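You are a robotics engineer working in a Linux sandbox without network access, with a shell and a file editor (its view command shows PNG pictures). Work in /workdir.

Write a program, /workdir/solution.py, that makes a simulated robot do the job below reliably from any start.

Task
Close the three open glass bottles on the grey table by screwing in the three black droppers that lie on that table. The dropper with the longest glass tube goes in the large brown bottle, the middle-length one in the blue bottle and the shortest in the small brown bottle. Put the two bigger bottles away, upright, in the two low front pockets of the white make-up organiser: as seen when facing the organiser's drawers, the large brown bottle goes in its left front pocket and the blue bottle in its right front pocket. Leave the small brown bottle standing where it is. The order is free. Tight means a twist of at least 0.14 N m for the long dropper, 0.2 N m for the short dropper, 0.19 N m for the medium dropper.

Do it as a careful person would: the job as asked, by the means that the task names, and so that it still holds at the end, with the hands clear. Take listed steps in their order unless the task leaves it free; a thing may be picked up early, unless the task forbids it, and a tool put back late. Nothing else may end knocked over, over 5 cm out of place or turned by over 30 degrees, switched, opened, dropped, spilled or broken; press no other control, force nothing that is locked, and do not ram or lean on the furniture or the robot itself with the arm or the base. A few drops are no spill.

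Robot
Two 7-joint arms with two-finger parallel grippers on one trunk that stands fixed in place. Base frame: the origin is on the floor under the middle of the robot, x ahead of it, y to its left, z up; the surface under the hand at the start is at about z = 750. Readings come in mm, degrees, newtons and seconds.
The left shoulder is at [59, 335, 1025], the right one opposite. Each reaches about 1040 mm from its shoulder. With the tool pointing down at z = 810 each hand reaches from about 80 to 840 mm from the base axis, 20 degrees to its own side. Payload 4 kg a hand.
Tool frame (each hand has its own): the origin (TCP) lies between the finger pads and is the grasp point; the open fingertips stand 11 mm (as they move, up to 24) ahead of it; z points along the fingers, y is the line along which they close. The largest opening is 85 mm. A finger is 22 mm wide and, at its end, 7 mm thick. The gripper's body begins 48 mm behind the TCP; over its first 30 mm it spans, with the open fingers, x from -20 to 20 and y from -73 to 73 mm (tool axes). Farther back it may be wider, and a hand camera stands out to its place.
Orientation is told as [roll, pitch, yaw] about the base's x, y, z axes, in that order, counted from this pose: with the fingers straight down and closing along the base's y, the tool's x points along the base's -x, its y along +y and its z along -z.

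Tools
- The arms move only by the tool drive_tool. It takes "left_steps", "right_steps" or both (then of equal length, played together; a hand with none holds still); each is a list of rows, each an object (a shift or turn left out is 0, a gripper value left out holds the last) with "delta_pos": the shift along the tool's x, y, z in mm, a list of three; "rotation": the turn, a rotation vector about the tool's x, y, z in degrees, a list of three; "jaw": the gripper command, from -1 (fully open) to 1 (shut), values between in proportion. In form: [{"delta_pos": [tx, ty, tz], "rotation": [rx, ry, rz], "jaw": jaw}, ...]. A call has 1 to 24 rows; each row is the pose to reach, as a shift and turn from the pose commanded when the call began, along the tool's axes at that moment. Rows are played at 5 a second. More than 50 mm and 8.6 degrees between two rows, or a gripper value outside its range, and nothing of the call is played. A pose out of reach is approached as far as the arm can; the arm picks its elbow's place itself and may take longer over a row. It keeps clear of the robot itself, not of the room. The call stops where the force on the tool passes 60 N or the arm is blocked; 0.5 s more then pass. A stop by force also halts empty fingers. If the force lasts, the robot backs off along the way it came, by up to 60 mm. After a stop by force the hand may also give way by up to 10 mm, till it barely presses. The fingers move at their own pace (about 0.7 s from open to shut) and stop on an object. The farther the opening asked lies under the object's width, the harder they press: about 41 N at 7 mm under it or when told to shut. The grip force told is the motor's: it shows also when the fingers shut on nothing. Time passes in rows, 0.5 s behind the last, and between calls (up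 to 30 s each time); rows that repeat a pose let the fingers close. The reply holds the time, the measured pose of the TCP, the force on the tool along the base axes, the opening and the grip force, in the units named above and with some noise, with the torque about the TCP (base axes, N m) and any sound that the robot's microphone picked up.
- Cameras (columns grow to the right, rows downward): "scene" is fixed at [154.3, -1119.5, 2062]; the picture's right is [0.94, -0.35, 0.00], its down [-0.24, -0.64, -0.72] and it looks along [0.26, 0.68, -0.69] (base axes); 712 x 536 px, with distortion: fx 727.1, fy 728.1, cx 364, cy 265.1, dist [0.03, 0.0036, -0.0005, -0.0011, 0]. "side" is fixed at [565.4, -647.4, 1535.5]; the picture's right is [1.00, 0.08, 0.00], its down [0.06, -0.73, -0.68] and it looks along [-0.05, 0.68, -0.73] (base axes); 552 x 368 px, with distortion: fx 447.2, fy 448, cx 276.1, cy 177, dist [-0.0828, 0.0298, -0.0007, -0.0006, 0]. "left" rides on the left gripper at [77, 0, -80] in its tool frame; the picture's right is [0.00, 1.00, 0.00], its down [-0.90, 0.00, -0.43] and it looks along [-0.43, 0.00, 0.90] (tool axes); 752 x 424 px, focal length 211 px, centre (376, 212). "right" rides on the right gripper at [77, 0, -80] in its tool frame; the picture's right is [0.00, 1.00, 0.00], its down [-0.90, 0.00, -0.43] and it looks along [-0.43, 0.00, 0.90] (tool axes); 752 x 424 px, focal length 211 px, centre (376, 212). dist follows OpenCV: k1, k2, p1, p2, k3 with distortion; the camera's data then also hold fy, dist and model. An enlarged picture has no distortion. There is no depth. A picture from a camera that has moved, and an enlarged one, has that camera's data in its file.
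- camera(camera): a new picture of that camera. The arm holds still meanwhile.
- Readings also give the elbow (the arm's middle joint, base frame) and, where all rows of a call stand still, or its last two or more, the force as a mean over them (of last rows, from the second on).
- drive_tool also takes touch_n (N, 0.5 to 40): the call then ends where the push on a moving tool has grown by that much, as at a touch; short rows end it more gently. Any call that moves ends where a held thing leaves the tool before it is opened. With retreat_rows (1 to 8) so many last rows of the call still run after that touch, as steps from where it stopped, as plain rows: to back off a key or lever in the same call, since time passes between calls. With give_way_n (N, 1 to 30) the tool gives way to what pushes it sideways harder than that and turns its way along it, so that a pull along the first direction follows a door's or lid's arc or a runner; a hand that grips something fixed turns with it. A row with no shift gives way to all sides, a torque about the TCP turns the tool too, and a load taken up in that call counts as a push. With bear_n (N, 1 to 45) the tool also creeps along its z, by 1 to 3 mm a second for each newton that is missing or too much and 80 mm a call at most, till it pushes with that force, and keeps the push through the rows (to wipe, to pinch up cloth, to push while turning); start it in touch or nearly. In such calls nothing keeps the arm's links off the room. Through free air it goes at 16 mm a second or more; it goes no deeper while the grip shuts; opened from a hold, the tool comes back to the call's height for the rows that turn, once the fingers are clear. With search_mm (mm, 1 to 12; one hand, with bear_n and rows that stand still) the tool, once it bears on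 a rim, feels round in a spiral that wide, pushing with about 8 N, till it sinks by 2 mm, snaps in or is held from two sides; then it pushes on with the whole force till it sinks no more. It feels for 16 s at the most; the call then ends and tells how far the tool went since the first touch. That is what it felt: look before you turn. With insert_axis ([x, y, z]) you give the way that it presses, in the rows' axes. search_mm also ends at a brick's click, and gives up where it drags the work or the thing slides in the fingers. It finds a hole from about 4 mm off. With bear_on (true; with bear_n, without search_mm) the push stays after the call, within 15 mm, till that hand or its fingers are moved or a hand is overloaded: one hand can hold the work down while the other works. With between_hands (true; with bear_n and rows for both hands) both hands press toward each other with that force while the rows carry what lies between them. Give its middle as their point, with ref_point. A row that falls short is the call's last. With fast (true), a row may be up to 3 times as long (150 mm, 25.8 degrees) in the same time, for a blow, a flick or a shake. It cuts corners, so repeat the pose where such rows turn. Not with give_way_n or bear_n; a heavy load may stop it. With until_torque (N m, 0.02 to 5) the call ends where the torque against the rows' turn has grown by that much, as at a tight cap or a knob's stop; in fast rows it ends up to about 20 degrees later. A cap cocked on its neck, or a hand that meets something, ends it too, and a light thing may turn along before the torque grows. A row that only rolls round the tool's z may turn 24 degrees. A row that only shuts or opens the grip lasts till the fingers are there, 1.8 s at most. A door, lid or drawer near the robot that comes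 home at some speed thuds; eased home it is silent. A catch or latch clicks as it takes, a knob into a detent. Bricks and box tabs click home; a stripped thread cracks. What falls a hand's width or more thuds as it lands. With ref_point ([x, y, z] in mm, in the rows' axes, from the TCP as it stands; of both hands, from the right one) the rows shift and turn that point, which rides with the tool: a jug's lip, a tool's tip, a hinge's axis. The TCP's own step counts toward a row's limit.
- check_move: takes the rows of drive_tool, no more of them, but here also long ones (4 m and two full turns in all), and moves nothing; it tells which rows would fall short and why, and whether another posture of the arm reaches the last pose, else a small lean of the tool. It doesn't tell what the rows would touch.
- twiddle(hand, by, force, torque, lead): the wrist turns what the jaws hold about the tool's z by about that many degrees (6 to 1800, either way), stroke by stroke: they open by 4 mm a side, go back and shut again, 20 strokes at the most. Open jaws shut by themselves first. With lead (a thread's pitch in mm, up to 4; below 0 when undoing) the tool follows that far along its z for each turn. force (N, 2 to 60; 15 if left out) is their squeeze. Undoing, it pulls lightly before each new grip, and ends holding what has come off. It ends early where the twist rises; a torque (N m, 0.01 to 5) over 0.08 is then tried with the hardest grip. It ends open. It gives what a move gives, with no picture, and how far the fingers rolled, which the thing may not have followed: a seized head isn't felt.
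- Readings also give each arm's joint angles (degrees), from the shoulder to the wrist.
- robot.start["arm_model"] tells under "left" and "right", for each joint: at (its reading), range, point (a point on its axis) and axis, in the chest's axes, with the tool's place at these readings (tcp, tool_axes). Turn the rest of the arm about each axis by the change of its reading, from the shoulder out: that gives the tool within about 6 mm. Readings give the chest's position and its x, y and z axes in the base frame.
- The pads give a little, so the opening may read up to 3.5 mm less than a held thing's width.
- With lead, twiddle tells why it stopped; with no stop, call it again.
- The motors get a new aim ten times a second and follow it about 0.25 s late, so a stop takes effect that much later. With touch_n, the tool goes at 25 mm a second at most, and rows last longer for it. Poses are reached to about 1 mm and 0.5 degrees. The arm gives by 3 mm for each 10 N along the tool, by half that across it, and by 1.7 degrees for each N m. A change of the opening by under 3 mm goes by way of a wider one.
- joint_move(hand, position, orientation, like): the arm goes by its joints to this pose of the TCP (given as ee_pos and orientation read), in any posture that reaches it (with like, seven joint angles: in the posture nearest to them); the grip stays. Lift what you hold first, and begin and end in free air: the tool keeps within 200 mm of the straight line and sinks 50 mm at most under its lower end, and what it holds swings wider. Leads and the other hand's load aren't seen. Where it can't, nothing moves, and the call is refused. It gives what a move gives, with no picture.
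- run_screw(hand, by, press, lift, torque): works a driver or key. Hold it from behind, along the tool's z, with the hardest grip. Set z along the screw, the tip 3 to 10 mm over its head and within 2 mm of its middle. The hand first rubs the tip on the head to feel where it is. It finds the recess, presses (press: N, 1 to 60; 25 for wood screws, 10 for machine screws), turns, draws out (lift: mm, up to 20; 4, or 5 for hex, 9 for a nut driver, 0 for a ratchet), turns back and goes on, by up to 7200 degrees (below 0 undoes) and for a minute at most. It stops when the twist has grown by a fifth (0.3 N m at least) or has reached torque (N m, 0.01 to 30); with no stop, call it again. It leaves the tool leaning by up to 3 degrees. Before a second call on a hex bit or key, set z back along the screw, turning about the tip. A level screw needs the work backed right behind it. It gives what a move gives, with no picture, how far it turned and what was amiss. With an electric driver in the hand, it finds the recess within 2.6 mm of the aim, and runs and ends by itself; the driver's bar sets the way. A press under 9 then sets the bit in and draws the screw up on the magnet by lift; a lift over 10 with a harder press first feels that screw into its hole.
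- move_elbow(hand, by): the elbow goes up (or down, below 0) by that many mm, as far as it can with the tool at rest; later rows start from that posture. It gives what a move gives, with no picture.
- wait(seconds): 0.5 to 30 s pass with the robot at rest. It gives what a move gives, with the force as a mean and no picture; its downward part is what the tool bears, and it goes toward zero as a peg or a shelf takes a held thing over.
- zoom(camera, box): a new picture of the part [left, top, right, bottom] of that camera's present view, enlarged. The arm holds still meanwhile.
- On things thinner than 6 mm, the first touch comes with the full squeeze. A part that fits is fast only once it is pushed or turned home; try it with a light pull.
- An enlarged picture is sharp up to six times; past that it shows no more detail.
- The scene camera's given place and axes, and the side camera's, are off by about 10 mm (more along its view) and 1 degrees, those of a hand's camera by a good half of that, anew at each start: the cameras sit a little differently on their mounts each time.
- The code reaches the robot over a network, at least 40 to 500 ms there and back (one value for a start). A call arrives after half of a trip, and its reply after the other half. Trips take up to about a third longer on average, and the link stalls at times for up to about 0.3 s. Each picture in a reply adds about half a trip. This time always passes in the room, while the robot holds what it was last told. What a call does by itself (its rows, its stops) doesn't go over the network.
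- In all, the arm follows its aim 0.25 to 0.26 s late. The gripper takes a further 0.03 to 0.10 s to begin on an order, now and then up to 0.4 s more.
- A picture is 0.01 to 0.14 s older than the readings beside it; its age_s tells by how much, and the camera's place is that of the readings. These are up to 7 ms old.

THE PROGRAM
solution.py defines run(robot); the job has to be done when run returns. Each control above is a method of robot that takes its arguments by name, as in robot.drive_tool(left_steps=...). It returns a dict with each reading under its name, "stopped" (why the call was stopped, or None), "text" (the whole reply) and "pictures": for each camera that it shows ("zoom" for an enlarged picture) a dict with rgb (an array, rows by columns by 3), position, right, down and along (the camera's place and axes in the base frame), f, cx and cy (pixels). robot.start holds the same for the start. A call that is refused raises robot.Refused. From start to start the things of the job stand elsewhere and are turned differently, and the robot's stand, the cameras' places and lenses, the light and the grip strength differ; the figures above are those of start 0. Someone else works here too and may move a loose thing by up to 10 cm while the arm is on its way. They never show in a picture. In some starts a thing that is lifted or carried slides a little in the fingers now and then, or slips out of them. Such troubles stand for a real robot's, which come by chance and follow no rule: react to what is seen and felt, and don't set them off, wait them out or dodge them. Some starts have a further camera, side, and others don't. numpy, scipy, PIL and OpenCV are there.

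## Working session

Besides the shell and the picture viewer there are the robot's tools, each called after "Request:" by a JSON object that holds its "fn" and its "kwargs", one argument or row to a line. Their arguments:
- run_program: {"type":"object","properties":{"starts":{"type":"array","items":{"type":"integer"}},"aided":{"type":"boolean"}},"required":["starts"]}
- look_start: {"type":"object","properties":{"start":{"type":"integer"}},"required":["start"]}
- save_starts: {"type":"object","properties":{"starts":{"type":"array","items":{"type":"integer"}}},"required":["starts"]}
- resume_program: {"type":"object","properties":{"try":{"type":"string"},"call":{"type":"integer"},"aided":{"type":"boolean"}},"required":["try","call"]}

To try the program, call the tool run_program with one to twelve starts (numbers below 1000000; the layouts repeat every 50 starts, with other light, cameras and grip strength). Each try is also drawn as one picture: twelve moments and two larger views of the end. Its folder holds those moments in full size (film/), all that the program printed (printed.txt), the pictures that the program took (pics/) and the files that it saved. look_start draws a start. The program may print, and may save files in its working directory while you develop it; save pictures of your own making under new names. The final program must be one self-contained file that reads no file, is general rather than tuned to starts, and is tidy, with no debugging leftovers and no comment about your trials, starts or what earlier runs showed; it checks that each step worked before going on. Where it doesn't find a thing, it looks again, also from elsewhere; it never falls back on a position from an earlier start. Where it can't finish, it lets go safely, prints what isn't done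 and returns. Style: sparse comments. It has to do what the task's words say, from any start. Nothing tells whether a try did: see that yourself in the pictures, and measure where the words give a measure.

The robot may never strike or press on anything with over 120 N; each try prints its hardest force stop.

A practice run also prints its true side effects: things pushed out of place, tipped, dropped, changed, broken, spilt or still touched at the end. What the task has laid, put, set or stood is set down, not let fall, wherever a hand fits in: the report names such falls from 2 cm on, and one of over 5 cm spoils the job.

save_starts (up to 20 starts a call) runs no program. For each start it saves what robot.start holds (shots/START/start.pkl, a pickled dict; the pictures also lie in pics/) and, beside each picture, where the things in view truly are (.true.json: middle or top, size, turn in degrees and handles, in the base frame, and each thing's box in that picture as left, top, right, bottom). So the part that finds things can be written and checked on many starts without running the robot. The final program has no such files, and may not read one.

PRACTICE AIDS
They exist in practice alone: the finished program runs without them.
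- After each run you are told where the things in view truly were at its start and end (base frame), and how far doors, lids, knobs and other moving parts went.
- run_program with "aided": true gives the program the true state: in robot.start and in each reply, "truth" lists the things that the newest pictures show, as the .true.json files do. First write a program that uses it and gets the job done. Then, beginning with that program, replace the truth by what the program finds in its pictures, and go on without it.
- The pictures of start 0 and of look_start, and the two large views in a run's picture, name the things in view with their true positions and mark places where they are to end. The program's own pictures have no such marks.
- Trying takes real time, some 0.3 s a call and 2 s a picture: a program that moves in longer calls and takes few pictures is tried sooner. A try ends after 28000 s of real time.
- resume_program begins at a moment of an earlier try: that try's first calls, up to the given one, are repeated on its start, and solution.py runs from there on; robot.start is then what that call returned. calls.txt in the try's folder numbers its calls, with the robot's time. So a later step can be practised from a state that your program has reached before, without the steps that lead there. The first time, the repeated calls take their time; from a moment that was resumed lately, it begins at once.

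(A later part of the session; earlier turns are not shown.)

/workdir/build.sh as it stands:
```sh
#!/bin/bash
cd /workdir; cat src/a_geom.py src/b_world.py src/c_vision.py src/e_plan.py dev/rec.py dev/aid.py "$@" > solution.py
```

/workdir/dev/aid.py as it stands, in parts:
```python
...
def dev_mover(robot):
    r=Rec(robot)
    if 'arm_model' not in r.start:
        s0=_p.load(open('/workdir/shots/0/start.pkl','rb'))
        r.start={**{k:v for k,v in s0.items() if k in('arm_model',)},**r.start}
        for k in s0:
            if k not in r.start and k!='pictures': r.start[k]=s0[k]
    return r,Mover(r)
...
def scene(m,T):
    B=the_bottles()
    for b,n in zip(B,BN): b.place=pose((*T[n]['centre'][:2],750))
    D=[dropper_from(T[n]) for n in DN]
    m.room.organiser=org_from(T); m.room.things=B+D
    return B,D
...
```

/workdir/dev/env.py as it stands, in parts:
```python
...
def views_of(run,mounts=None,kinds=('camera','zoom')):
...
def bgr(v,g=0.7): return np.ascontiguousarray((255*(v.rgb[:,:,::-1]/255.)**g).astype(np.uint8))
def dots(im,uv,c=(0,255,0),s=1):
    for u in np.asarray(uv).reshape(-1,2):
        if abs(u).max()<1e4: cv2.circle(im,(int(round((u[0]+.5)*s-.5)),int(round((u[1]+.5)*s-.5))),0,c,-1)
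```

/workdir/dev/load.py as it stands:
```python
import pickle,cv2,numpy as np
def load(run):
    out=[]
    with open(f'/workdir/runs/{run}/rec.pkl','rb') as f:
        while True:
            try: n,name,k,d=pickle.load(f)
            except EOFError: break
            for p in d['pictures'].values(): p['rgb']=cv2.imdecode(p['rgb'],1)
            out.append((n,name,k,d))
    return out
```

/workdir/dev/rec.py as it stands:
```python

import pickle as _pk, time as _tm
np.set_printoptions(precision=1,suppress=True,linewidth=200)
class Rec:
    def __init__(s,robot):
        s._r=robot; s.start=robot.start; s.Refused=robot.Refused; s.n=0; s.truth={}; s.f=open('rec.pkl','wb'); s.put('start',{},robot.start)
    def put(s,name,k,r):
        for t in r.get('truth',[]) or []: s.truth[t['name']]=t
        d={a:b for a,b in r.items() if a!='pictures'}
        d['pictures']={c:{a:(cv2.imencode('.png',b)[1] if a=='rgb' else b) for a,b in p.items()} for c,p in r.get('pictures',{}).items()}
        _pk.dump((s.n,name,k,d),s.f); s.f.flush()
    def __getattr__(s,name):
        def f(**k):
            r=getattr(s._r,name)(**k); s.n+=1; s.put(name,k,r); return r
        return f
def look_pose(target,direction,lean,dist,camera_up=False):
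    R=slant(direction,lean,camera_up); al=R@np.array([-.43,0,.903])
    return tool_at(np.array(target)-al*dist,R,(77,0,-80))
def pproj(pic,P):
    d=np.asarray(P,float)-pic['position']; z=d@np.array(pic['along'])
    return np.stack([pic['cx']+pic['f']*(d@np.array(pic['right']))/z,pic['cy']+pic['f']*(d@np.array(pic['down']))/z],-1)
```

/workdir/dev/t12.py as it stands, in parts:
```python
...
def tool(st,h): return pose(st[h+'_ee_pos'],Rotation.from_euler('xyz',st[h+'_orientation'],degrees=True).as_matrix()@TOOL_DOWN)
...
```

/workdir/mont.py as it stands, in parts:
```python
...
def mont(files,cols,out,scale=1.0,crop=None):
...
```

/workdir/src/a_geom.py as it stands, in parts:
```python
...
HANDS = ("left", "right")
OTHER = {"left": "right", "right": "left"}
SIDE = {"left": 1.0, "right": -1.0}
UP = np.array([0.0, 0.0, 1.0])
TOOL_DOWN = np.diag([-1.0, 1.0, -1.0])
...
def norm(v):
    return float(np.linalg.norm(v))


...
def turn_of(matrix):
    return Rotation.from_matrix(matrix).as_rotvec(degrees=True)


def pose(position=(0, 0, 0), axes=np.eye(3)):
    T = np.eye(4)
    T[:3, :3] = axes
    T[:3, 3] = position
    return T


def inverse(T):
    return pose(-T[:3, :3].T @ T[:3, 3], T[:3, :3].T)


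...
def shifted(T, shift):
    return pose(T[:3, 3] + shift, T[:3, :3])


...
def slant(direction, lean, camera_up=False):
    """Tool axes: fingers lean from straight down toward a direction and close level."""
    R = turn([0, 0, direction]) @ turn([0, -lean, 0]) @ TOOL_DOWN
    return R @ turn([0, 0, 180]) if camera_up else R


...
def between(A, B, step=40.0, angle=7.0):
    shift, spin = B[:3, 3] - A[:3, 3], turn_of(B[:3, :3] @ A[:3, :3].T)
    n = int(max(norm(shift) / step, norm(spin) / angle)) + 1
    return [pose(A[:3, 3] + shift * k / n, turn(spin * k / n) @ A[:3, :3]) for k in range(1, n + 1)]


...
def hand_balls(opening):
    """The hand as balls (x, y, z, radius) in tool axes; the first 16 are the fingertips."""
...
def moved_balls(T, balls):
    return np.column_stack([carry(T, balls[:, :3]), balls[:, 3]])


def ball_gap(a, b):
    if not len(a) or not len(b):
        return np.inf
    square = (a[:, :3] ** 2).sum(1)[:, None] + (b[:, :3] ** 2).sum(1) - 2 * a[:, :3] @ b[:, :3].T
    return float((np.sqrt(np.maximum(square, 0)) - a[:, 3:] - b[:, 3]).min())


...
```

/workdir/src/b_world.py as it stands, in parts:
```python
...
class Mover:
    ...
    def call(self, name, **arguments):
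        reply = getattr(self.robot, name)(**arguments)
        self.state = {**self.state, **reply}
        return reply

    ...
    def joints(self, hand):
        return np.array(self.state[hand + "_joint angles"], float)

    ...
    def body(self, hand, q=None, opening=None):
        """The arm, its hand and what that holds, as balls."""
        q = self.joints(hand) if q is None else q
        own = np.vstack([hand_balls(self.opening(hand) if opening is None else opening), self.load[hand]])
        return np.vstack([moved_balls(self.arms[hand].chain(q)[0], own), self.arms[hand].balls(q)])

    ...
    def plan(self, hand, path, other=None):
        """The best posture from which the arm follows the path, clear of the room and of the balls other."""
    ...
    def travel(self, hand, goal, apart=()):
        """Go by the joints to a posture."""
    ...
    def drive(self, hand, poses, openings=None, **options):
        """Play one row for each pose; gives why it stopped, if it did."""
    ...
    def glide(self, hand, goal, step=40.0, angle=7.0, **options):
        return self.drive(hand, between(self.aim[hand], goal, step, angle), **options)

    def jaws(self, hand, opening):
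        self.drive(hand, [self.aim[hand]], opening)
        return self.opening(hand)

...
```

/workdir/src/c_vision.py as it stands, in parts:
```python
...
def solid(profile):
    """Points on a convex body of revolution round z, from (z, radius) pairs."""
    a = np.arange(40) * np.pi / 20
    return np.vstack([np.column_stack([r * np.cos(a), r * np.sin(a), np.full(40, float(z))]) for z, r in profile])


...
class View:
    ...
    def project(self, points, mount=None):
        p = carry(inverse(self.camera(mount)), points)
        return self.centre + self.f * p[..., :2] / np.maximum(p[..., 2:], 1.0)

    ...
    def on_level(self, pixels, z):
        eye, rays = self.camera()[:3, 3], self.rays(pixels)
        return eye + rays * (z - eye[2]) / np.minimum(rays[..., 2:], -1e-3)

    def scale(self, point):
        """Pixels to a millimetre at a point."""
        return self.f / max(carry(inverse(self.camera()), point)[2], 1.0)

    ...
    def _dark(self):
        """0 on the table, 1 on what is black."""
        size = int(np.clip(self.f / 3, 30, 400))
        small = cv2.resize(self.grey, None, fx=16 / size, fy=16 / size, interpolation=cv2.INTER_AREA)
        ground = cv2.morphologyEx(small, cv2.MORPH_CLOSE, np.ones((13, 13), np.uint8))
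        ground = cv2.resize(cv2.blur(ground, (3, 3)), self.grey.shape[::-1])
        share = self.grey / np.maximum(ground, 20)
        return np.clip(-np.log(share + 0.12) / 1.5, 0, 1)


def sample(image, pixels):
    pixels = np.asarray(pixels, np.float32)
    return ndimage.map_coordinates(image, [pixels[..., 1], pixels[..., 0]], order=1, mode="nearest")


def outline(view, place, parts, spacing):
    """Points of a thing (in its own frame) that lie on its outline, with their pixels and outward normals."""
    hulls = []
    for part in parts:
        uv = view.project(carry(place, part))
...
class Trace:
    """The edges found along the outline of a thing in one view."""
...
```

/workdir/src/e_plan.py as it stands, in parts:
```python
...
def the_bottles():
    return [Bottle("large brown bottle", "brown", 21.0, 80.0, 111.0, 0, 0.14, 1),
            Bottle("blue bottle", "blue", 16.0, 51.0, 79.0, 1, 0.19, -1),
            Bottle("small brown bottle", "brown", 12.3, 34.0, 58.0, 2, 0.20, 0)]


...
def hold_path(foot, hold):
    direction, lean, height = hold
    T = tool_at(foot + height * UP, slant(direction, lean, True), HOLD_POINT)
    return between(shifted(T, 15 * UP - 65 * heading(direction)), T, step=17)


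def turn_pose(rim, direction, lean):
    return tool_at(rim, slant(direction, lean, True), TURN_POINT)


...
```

```bash
cd /workdir; cat > dev/x_7.py <<'E'
def run(robot):
    r,m=dev_mover(robot)
    w='right'; A=m.tool(w); rng=np.random.default_rng(1)
    def trial(tag,f):
        E=[]
        for k in range(8):
            G=shifted(A,rng.uniform(-2,2,3)+(0,0,6)); f(G); E.append(m.tool(w)[:3,3]-G[:3,3])
        E=np.array(E); print(tag,'mean',E.mean(0).round(2).tolist(),'sd',E.std(0).round(2).tolist(),np.linalg.norm(E,axis=1))
    trial('1row',lambda G:m.drive(w,[G]))
    trial('5row',lambda G:m.drive(w,[G]*5))
    trial('16row',lambda G:m.drive(w,[G]*16))
    trial('slow',lambda G:m.drive(w,between(m.aim[w],G,0.3)))
    trial('wait',lambda G:(m.drive(w,[G]),m.call('wait',seconds=3)))
    def jm(G):
        angles = Rotation.from_matrix(G[:3, :3] @ TOOL_DOWN).as_euler("xyz", degrees=True)
        m.call("joint_move", hand=w, position=G[:3, 3].tolist(), orientation=angles.tolist(), like=m.joints(w).tolist()); m.aim[w]=G
    trial('joint',jm)
    G=shifted(A,(0,0,5)); m.drive(w,[G])
    for k in range(12): m.call('wait',seconds=0.5); print(m.tool(w)[:3,3]-G[:3,3],m.joints(w))
E
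./build.sh dev/x_7.py
```

```text
(no output)
```

Request:
{"fn": "resume_program", "kwargs": {
  "try": "010_start0",
  "call": 30
}}

```text
start 0: the program ran to its end; ended at 172 s after 69 calls; force stops 0; side effects: bottle large is still touched; bottle large/cap is still touched; picture: runs/016_start0/film.png
truly, at the start (base frame, mm): large dropper bottle middle [701.0, 87.0, 805.0], turned -22.0 degrees; lavender bottle middle [655.0, -124.0, 789.0], turned -72.0 degrees; slim dropper bottle middle [686.0, -44.0, 779.0], turned 50.0 degrees; organiser right front pocket top [809.0, -202.0, 757.0], turned -90.0 degrees; long dropper middle [496.0, 160.0, 758.0], turned -90.0 degrees; short dropper middle [534.0, 15.0, 761.0], turned 165.0 degrees; medium dropper middle [479.0, -180.0, 760.0], turned -90.0 degrees; perfume cap middle [813.0, -51.0, 909.0], turned -82.0 degrees; perfume bottle middle [813.0, -51.0, 861.0], turned -82.0 degrees; organiser lid middle [843.0, -67.0, 870.0], turned to -0.0 degrees (shut 0.0, open 67.0)
truly, at the end (base frame, mm): large dropper bottle middle [701.0, 87.0, 806.0], turned -22.0 degrees; lavender bottle middle [655.0, -124.0, 789.0], turned -72.0 degrees; slim dropper bottle middle [686.0, -44.0, 779.0], turned 50.0 degrees; organiser right front pocket top [809.0, -202.0, 757.0], turned -90.0 degrees; long dropper middle [701.0, 93.0, 959.0], turned -176.0 degrees; short dropper middle [534.0, 15.0, 761.0], turned 165.0 degrees; perfume bottle middle [813.0, -51.0, 861.0], turned -82.0 degrees; perfume cap middle [813.0, -51.0, 909.0], turned -82.0 degrees; organiser top drawer middle [846.0, -67.0, 830.0], slid to 0.0 (shut 0.0, open 140.0); organiser bottom drawer middle [846.0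, -67.0, 773.0], slid to 0.0 (shut 0.0, open 140.0); organiser lid middle [843.0, -67.0, 870.0], turned to -0.0 degrees (shut 0.0, open 67.0); make-up organiser middle [855.0, -68.0, 879.0], turned -90.0 degrees; swivel mirror middle [896.0, -67.0, 988.0], turned to 124.1 degrees (shut 0.0, open 180.0); medium dropper middle [479.0, -180.0, 760.0], turned -90.0 degrees
truly, parts that move: organiser lid turns from 0 (shut) to 67 (open) degrees: -0 at the start, -0 to -0 on the way, -0 at the end; organiser top drawer slides from 0 (shut) to 140 (open) mm: 0 at the start, 0 to 0 on the way, 0 at the end; organiser bottom drawer slides from 0 (shut) to 140 (open) mm: 0 at the start, 0 to 0 on the way, 0 at the end; swivel mirror turns from 0 (shut) to 180 (open) degrees: 124.1 at the start, 124.1 to 124.1 on the way, 124.1 at the end
1row mean [1.0, 0.18, 0.04] sd [0.57, 0.34, 0.48] [1.  1.1 1.2 2.1 1.2 0.9 1.6 0.6]
5row mean [0.67, 0.27, -0.0] sd [0.41, 0.44, 0.43] [1.5 1.1 1.2 0.7 0.7 0.7 1.1 1.1]
16row mean [0.69, 0.52, -0.21] sd [0.37, 0.43, 0.45] [1.5 1.1 1.3 1.1 1.1 0.9 1.  1.1]
slow mean [0.43, 0.35, -0.36] sd [0.32, 0.5, 0.48] [1.3 0.7 0.7 0.6 0.9 1.4 1.  1.1]
wait mean [-0.35, 0.37, -0.29] sd [0.36, 0.3, 0.45] [0.7 0.7 1.3 1.1 1.2 0.8 0.2 0.4]
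joint mean [0.03, -0.07, -0.17] sd [0.33, 0.18, 0.3] [0.6 0.3 0.5 0.5 0.4 0.6 0.5 0.4]
[-0.3  0.3 -0.9] [  1.7  68.5 -70.9  36.3  25.   70.6  58.4]
[-0.3  0.3 -0.8] [  1.7  68.5 -70.9  36.3  25.   70.6  58.4]
[-0.3  0.3 -0.8] [  1.7  68.5 -70.9  36.3  25.1  70.6  58.4]
[-0.3  0.3 -0.8] [  1.7  68.5 -70.9  36.3  25.1  70.6  58.4]
[-0.3  0.3 -0.8] [  1.7  68.5 -70.9  36.3  25.   70.6  58.4]
[-0.3  0.3 -0.8] [  1.7  68.5 -70.9  36.3  25.   70.6  58.4]
[-0.3  0.3 -0.8] [  1.7  68.5 -70.9  36.3  25.   70.6  58.4]
[-0.3  0.3 -0.8] [  1.7  68.5 -70.9  36.3  25.1  70.6  58.4]
[-0.3  0.3 -0.8] [  1.7  68.5 -70.9  36.3  25.   70.6  58.4]
[-0.3  0.3 -0.8] [  1.7  68.5 -70.9  36.3  25.   70.6  58.4]
[-0.3  0.3 -0.8] [  1.7  68.5 -70.9  36.3  25.   70.6  58.4]
[-0.3  0.3 -0.8] [  1.7  68.5 -70.9  36.3  25.1  70.6  58.4]
```

```bash
cd /workdir; cat > dev/x_8.py <<'E'
def run(robot):
    r,m=dev_mover(robot); B,D=scene(m,r.truth)
    def go(h,T):
        m.travel(h,m.plan(h,[T],m.body(OTHER[h]))[1][0])
    for h in HANDS: go(h,pose((400,SIDE[h]*340,1020),slant(SIDE[h]*50,0)))
    foot=np.array([600,-20,900.]); w,h='left','right'
    rim=foot+46*UP
    m.jaws(w,31); m.jaws(h,25)
    path=[turn_pose(rim+60*UP,-30,45)]+[turn_pose(rim,d,45) for d in range(-30,-91,-10)]
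    go(h,hold_path(foot,(50,65,21))[-1])
    p=m.plan(w,[turn_pose(rim+60*UP,-90,45)]+[turn_pose(rim,d,45) for d in range(-90,-9,10)]); m.travel(w,p[1][0]); H=m.tool(h)
    for d in range(-90,1,6):
        G=turn_pose(rim,d,45); c=m.call('check_move',left_steps=[{'delta_pos':(inverse(m.aim[w])@G)[:3,3].tolist(),'rotation':turn_of((inverse(m.aim[w])@G)[:3,:3]).tolist()}])['text']
        s=m.glide(w,G,touch_n=8)
        a=moved_balls(G,hand_balls(31)); b=moved_balls(H,hand_balls(25))
        print(d,'gap',round(ball_gap(a[16:],b[16:]),1),round(ball_gap(a,b),1),'err',m.tool(w)[:3,3]-G[:3,3],turn_of(m.tool(w)[:3,:3]@G[:3,:3].T),m.tool(h)[:3,3]-H[:3,3],np.array(m.state[w+'_contact_force']),s,c[:150].replace('\n',' '))
        if s: break
E
./build.sh dev/x_8.py
```

```text
(no output)
```

Request:
{"fn": "run_program", "kwargs": {
  "starts": [0],
  "aided": true
}}

```text
start 0: the program ran to its end; ended at 38 s after 38 calls; force stops 0; side effects: none; picture: runs/017_start0/film.png
truly, at the start (base frame, mm): large dropper bottle middle [701.0, 87.0, 805.0], turned -22.0 degrees; lavender bottle middle [655.0, -124.0, 789.0], turned -72.0 degrees; slim dropper bottle middle [686.0, -44.0, 779.0], turned 50.0 degrees; organiser right front pocket top [809.0, -202.0, 757.0], turned -90.0 degrees; long dropper middle [496.0, 160.0, 758.0], turned -90.0 degrees; short dropper middle [534.0, 15.0, 761.0], turned 165.0 degrees; medium dropper middle [479.0, -180.0, 760.0], turned -90.0 degrees; perfume cap middle [813.0, -51.0, 909.0], turned -82.0 degrees; perfume bottle middle [813.0, -51.0, 861.0], turned -82.0 degrees; organiser lid middle [843.0, -67.0, 870.0], turned to -0.0 degrees (shut 0.0, open 67.0)
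truly, at the end (base frame, mm): large dropper bottle middle [701.0, 87.0, 805.0], turned -22.0 degrees; lavender bottle middle [655.0, -124.0, 789.0], turned -72.0 degrees; slim dropper bottle middle [686.0, -44.0, 779.0], turned 50.0 degrees; organiser right front pocket top [809.0, -202.0, 757.0], turned -90.0 degrees; short dropper middle [534.0, 15.0, 761.0], turned 165.0 degrees; perfume cap middle [813.0, -51.0, 909.0], turned -82.0 degrees; perfume bottle middle [813.0, -51.0, 861.0], turned -82.0 degrees; organiser lid middle [843.0, -67.0, 870.0], turned to -0.0 degrees (shut 0.0, open 67.0); medium dropper middle [479.0, -180.0, 760.0], turned -90.0 degrees; organiser top drawer middle [846.0, -67.0, 830.0], slid to 0.0 (shut 0.0, open 140.0); long dropper middle [496.0, 160.0, 758.0], turned -90.0 degrees; organiser bottom drawer middle [846.0, -67.0, 773.0], slid to 0.0 (shut 0.0, open 140.0); make-up organiser middle [855.0, -68.0, 879.0], turned -90.0 degrees; swivel mirror middle [896.0, -67.0, 988.0], turned to 124.1 degrees (shut 0.0, open 180.0)
truly, parts that move: organiser lid turns from 0 (shut) to 67 (open) degrees: -0 at the start, -0 to -0 on the way, -0 at the end; organiser top drawer slides from 0 (shut) to 140 (open) mm: 0 at the start, 0 to 0 on the way, 0 at the end; organiser bottom drawer slides from 0 (shut) to 140 (open) mm: 0 at the start, 0 to 0 on the way, 0 at the end; swivel mirror turns from 0 (shut) to 180 (open) degrees: 124.1 at the start, 124.1 to 124.1 on the way, 124.1 at the end
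-90 gap 31.2 2.2 err [-1.1  0.6  0.9] [-0.2 -0.1 -0. ] [0.  0.1 0. ] [ 0.5  0.2 -0.5] None every row is in reach
-84 gap 28.1 1.3 err [-0.5  0.   0.9] [-0.2  0.  -0.3] [0.  0.1 0. ] [-0.5  0.1 -0.1] None every row is in reach
-78 gap 25.3 0.8 err [-0.6 -0.5  0.5] [-0.2  0.2  0.2] [-0.1  0.1  0.1] [-0.7  0.3 -0.2] None every row is in reach
-72 gap 22.7 0.9 err [-1.1 -0.6  0.2] [-0.2  0.2 -0.2] [0.1 0.1 0.1] [-0.5 -0.4 -0.6] None every row is in reach
-66 gap 19.2 1.3 err [-0.4 -1.2  0.2] [-0.1  0.3 -0.2] [0.  0.1 0. ] [-0.8  0.4  0.1] None every row is in reach
-60 gap 16.2 2.3 err [-0.1 -0.7  0.4] [-0.1 -0.1 -0. ] [0.1 0.1 0. ] [-0.4  0.2  0.1] None every row is in reach
-54 gap 13.8 3.5 err [-0.1 -0.4 -1.2] [-0.1 -0.  -0.3] [0.  0.2 0. ] [-0.8 -0.6 -0.2] None every row is in reach
-48 gap 12.2 5.1 err [-0.  -0.2 -0.8] [-0.   0.2  0.3] [ 0.   0.  -0.1] [-0.1  0.2  1.5] None every row is in reach
-42 gap 11.6 6.7 err [-0.1  0.9 -1.3] [-0.2  0.3 -0.3] [0.1 0.2 0. ] [-0.3 -0.5  0.6] None every row is in reach
-36 gap 11.9 8.0 err [ 0.2  0.6 -0.4] [-0.2 -0.1 -0.2] [0.1 0.3 0. ] [ 0.7  1.3 -1.2] None every row is in reach
-30 gap 11.2 7.9 err [-0.4  0.3 -0.9] [-0.2 -0.  -0.3] [ 0.1  0.1 -0.1] [-0.8 -0.4  0.2] None every row is in reach
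-24 gap 8.9 6.1 err [-0.3  0.1 -0.6] [-0.2  0.1 -0.2] [0.1 0.2 0. ] [-0.7  0.5  0.6] None every row is in reach
-18 gap 4.9 4.4 err [ 0.1  0.6 -0.3] [-0.2  0.2 -0.1] [0.1 0.2 0. ] [-0.2  0.7 -0.1] None every row is in reach
-12 gap 0.4 0.4 err [-0.2  1.2 -0.6] [-0.2  0.3 -0.2] [0.1 0.2 0. ] [-0.3  0.3 -0.4] None every row is in reach
-6 gap -4.1 -4.1 err [ 0.5  0.4 -1.2] [ 0.1 -0.1 -0.1] [0.  0.3 0.2] [ 0.4 -0.6  0.6] None every row is in reach
0 gap -9.9 -9.9 err [-0.7  2.7 -1.5] [-0.1  0.  -0.4] [ 2.  -1.8  0.5] [-1.5  2.8 -1. ] None every row is in reach
```

```bash
cd /workdir; cat > dev/t13.py <<'E'
exec(open('/workdir/dev/env.py').read())
ims=[]
for run in ('008_start0','008_start2','008_start5'):
    M,_=pickle.load(open(f'runs/{run}/cal.pkl','rb'))
    V,M,T=views_of(run,M)
    W=[v for v in V if v.f<300]
    print([(v.n,v.hand,int(v.f)) for v in V if v.hand=='left'][-12:])
    L=[v for v in V if v.hand=='left']
    ims+=[bgr(L[-1]),bgr(L[-6])]
mont(ims,2,'v/a.png')
E
python3 dev/t13.py
```

```text
[(32, 'left', 1276), (33, 'left', 1276), (39, 'left', 210), (40, 'left', 726), (41, 'left', 1276), (42, 'left', 1103), (43, 'left', 598), (47, 'left', 210), (48, 'left', 876), (49, 'left', 1276), (50, 'left', 1103), (51, 'left', 541)]
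[(36, 'left', 1276), (37, 'left', 1276), (42, 'left', 210), (43, 'left', 687), (44, 'left', 1276), (45, 'left', 1076), (46, 'left', 595), (51, 'left', 210), (52, 'left', 851), (53, 'left', 1276), (54, 'left', 1063), (55, 'left', 544)]
[(24, 'left', 1276), (25, 'left', 1276), (26, 'left', 1276), (30, 'left', 210), (31, 'left', 1103), (32, 'left', 1276), (33, 'left', 1276), (37, 'left', 210), (38, 'left', 827), (39, 'left', 1276), (40, 'left', 1089), (41, 'left', 541)]
```

View /workdir/v/a.png

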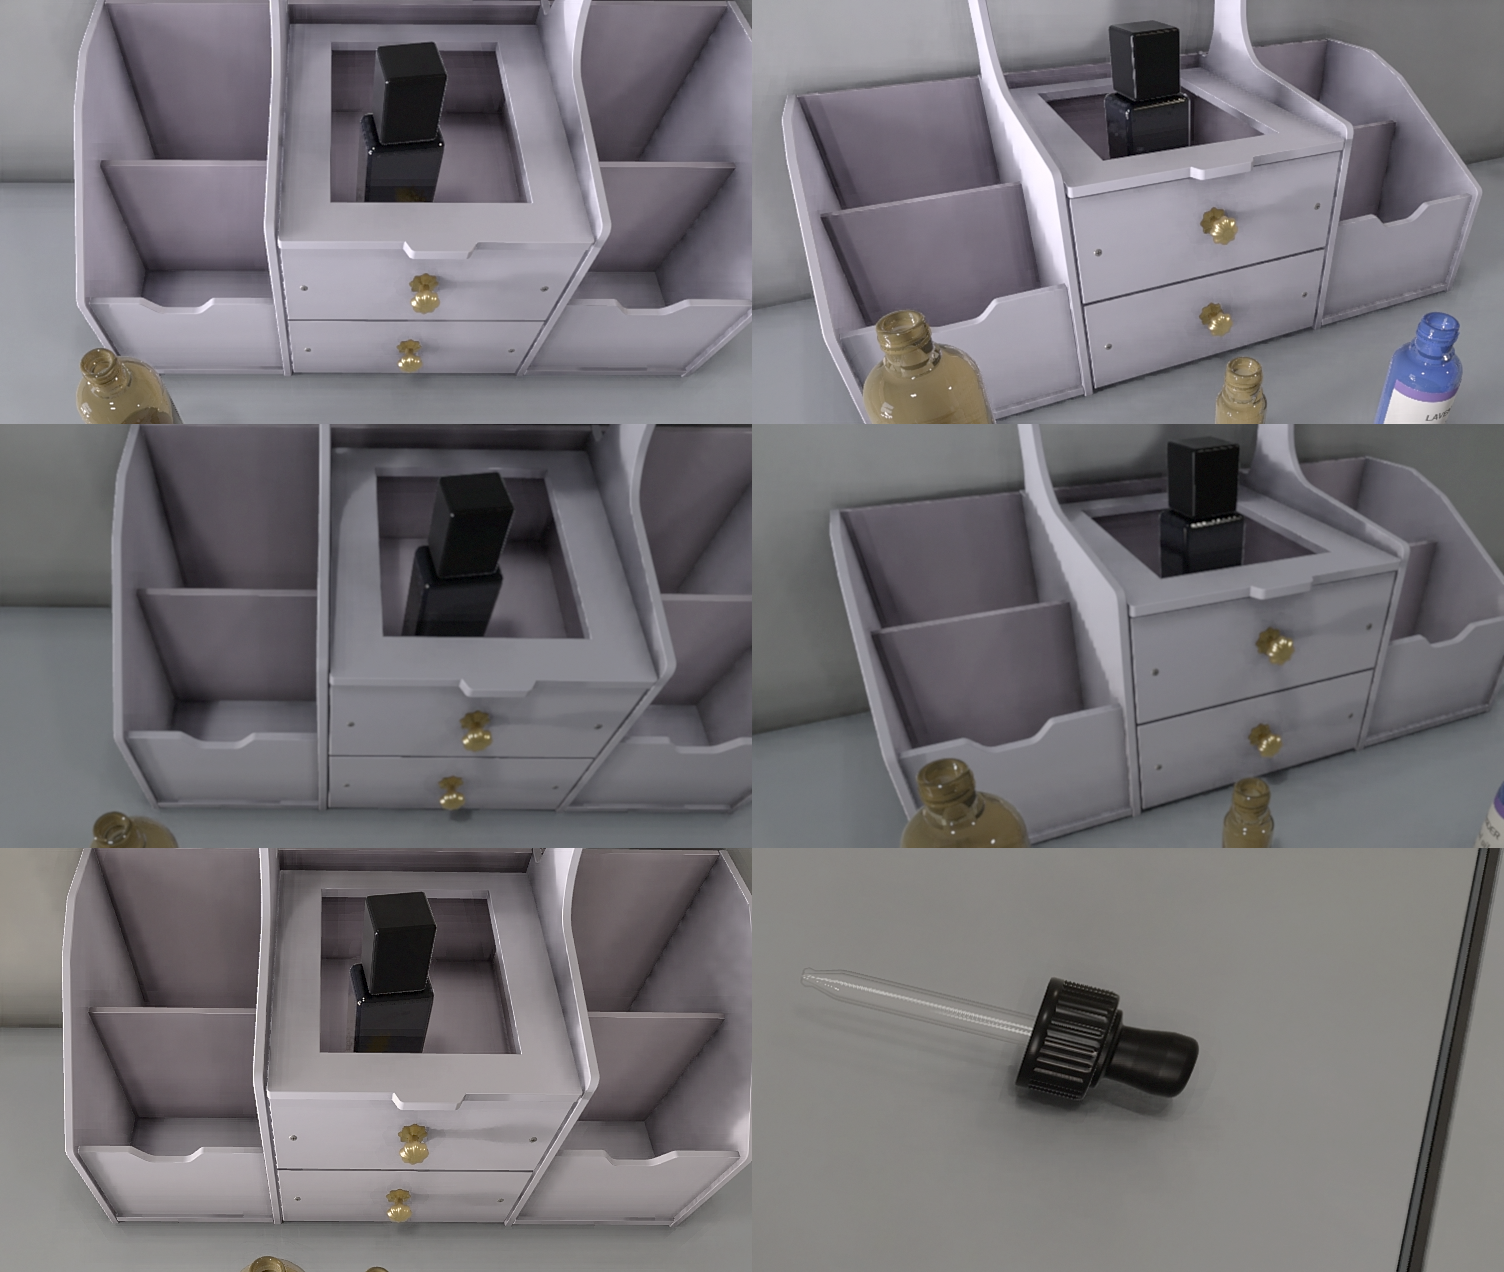

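```bash
cd /workdir; cat > dev/t13.py <<'E'
exec(open('/workdir/dev/env.py').read())
M,_=pickle.load(open(f'runs/008_start0/cal.pkl','rb'))
V,M,T=views_of('008_start0',M); V={v.n:v for v in V}; a,b=V[51],V[43]
O=np.array([762.4,-67.5,750])
for name,p,q in (('win bl',(331,42),(284,94)),('win fl',(331,202),(353,159)),('win fr',(535,203),(527,133)),('div l',(103,162),(69,213)),('div r',(267,163),(267,184)),('gap l',(288,319),(331,303)),('gap r',(548,322),(577,249)),('lid l',(279,241),(314,187)),('lid r',(597,243),(593,137)),('knob',(426,300),(472,230)),('knob2',(408,361),(467,324)),('wall',(278,303),(312,286)),('wall l',(86,300),(88,333))):
    s=least_squares(lambda P:np.concatenate([a.project(P)-p,b.project(P)-q]),O+(20,0,100)); print(name,s.x-O,np.abs(s.fun).max().round(1))
print(a.on_level((497,40),870)-O,a.on_level((593,165),862)-O,a.on_level((735,166),862)-O)
ims=[]
for run in ('008_start0','008_start2','008_start5'):
    M,_=pickle.load(open(f'runs/{run}/cal.pkl','rb'))
    V,M,T=views_of(run,M); L=[v for v in V if v.hand=='left'][-10:]
    for v in (L[1],L[2],L[3]):
        l=np.log(v.rgb+12); c=l[...,0]-l[...,2]; c-=np.median(c)
        e=l[...,2]-(l[...,0]+l[...,1])/2; e-=np.median(e)
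        im=np.dstack([np.clip(e/.6,0,1),np.clip(c/.6,0,1)*.7,np.clip(c/.6,0,1)])*255
        ims.append(np.hstack([bgr(v)[:,226:526],im.astype(np.uint8)[:,226:526]]))
mont(ims,3,'v/a.png',0.8)
E
python3 dev/t13.py
```

```text
win bl [155.96  50.94 122.48] 0.5
win fl [ 21.6   50.23 124.37] 0.5
win fr [ 23.93 -49.8  122.33] 0.3
div l [ 87.45 185.    95.33] 1.2
div r [82.28 85.46 97.  ] 3.9
gap l [ 0.23 75.09 61.34] 0.2
gap r [ -0.29 -75.83  59.13] 0.9
lid l [ -1.48  75.52 122.88] 1.4
lid r [ -4.24 -72.92 124.99] 1.6
knob [-11.06   1.04  91.61] 0.4
knob2 [-11.37   2.51  34.81] 1.0
wall [ 6.08 81.4  69.38] 2.0
wall l [  1.54 185.13  75.01] 1.6
[162.62 -49.46 120.  ] [ 64.1  -91.06 112.  ] [  63.59 -167.54  112.  ]
```

View /workdir/v/a.png

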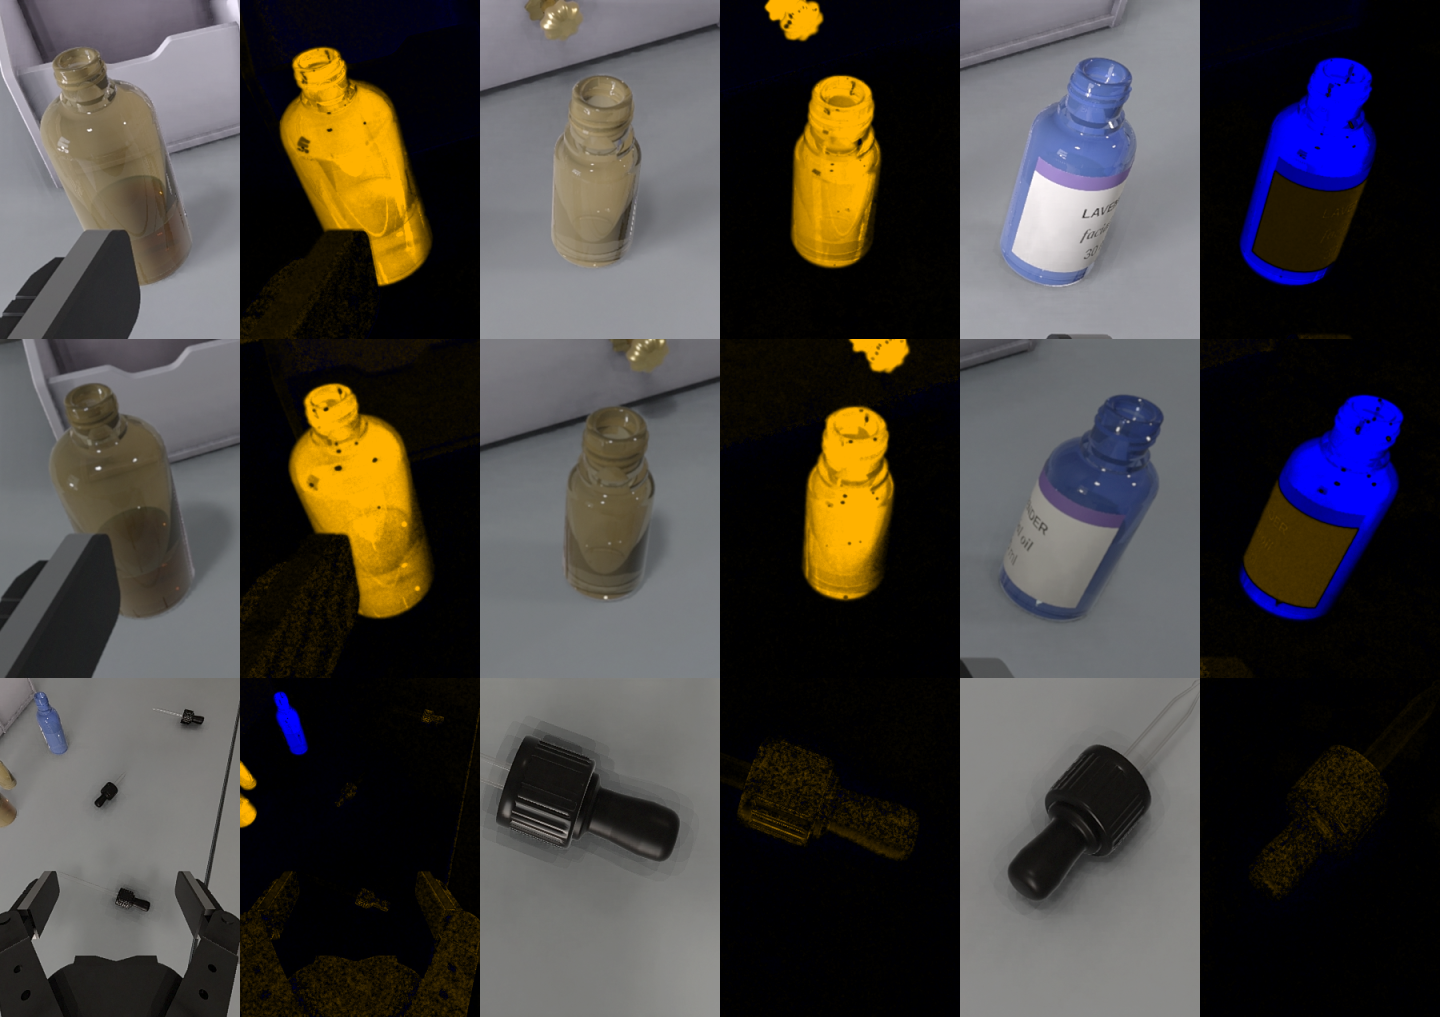

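```bash
cd /workdir; python3 - <<'E'
s=open('src/c_vision.py').read()
s=s.replace('''        return np.clip(-np.log(share + 0.12) / 1.5, 0, 1)
''','''        return np.clip(-np.log(share + 0.12) / 1.5, 0, 1)

    def tint(self, weights):
        tint = np.log(self.rgb + 12) @ np.array(weights, np.float32)
        return np.clip((tint - np.median(tint) - 0.06) / 0.5, 0, 1)

    def _brown(self):
        return self.tint((1, 0, -1))

    def _blue(self):
        return self.tint((-0.5, -0.5, 1))
''')
open('src/c_vision.py','w').write(s)
E
cat > dev/t14.py <<'E'
exec(open('/workdir/dev/env.py').read())
BN=('large dropper bottle','lavender bottle','slim dropper bottle')
def parts(r,sh,H,p):
    base=H-p[0]
    u=np.array([0.3,0.6,0.85,1.0])
    body=[(0,r-p[5]),(2.5,r),(sh,r)]+[(sh+a*(base-sh),p[6]+(r-p[6])*(1-a**p[1])**(1/p[1])) for a in u]
    return [solid(body),solid([(base-1,p[2]),(H-15,p[2])]),solid([(H-15,p[4]),(H-0.5,p[4]),(H,p[4]-.5)]),solid([(H-9,p[3]),(H-3.5,p[3])])]
data=[[],[],[]]
for run in ('008_start0','008_start2','008_start5'):
    M,_=pickle.load(open(f'runs/{run}/cal.pkl','rb'))
    V,M,T=views_of(run,M)
    for i,b in enumerate(the_bottles()):
        c=np.array(T[BN[i]]['centre']); vs=[v for v in V if v.f>600 and norm(v.project(c)-(376,212))<60]
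        data[i].append((c[:2],vs))
ims=[]
for i,b in enumerate(the_bottles()):
    x=np.array([b.radius,b.shoulder,b.height,17,2,9.7,8.6,7.8,1.5,8]+[u for c,_ in data[i] for u in c]); x0=x.copy()
    for it in range(4):
        P=parts(*x[:3],x[3:10]); E=[]
        for k,(c,vs) in enumerate(data[i]):
            for v in vs:
                t=Trace(v,pose((*x[10+2*k:12+2*k],750)),P,b.colour,2); E.append((k,v,t))
        def f(y):
            P=parts(*y[:3],y[3:10]); R=[]
            for k,v,t in E:
                pts,at,n=outline(v,pose((*y[10+2*k:12+2*k],750)),P,2.)
                from scipy.spatial import cKDTree
                j=cKDTree(at).query(t.edges)[1]; R.append(((t.edges-at[j])*n[j]).sum(1)/v.scale(np.array([*y[10+2*k:12+2*k],790])))
            return np.concatenate(R+[(y-x0)/5])
        s=least_squares(f,x,loss='cauchy',f_scale=0.25,diff_step=None,x_scale=1,max_nfev=6,jac=lambda y:np.column_stack([(f(y+d)-f(y-d))/0.2 for d in np.eye(len(y))*0.1])); x=s.x
    print(b.name,[len(vs) for _,vs in data[i]],x[:10],(x-x0)[10:],np.median(abs(s.fun)).round(3),np.round([t.match for _,_,t in E],2))
    k,v,t=E[0]; im=bgr(v); dots(im,outline(v,pose((*x[10:12],750)),parts(*x[:3],x[3:10]),2.)[1]); dots(im,t.edges,(0,0,255)); ims.append(im[:,200:552])
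mont(ims,3,'v/a.png',1.4)
E
python3 dev/t14.py
```

```text
large brown bottle [3, 4, 3] [ 20.4   82.23 110.73  18.85   1.77   9.89   8.27   7.53   2.32  10.59] [-0.66  0.32 -0.63 -0.4   0.11 -0.02] 0.258 [0.62 0.4  0.56 0.56 0.53 0.57 0.45 0.58 0.73 0.31]
blue bottle [3, 4, 3] [15.69 51.74 78.57 19.17  2.58  9.76  8.41  7.75  1.93  8.19] [-0.21  0.2  -0.67  0.22  0.09  0.05] 0.18 [0.57 0.82 0.57 0.72 0.97 0.53 0.42 1.   0.66 0.44]
small brown bottle [3, 4, 3] [11.81 36.5  57.75 18.81  2.28  9.69  8.45  7.77  1.9   7.09] [-0.46  0.26 -0.8  -0.19  0.04 -0.08] 0.214 [0.63 0.7  0.62 0.76 0.72 0.77 0.46 0.75 0.81 0.33]
```

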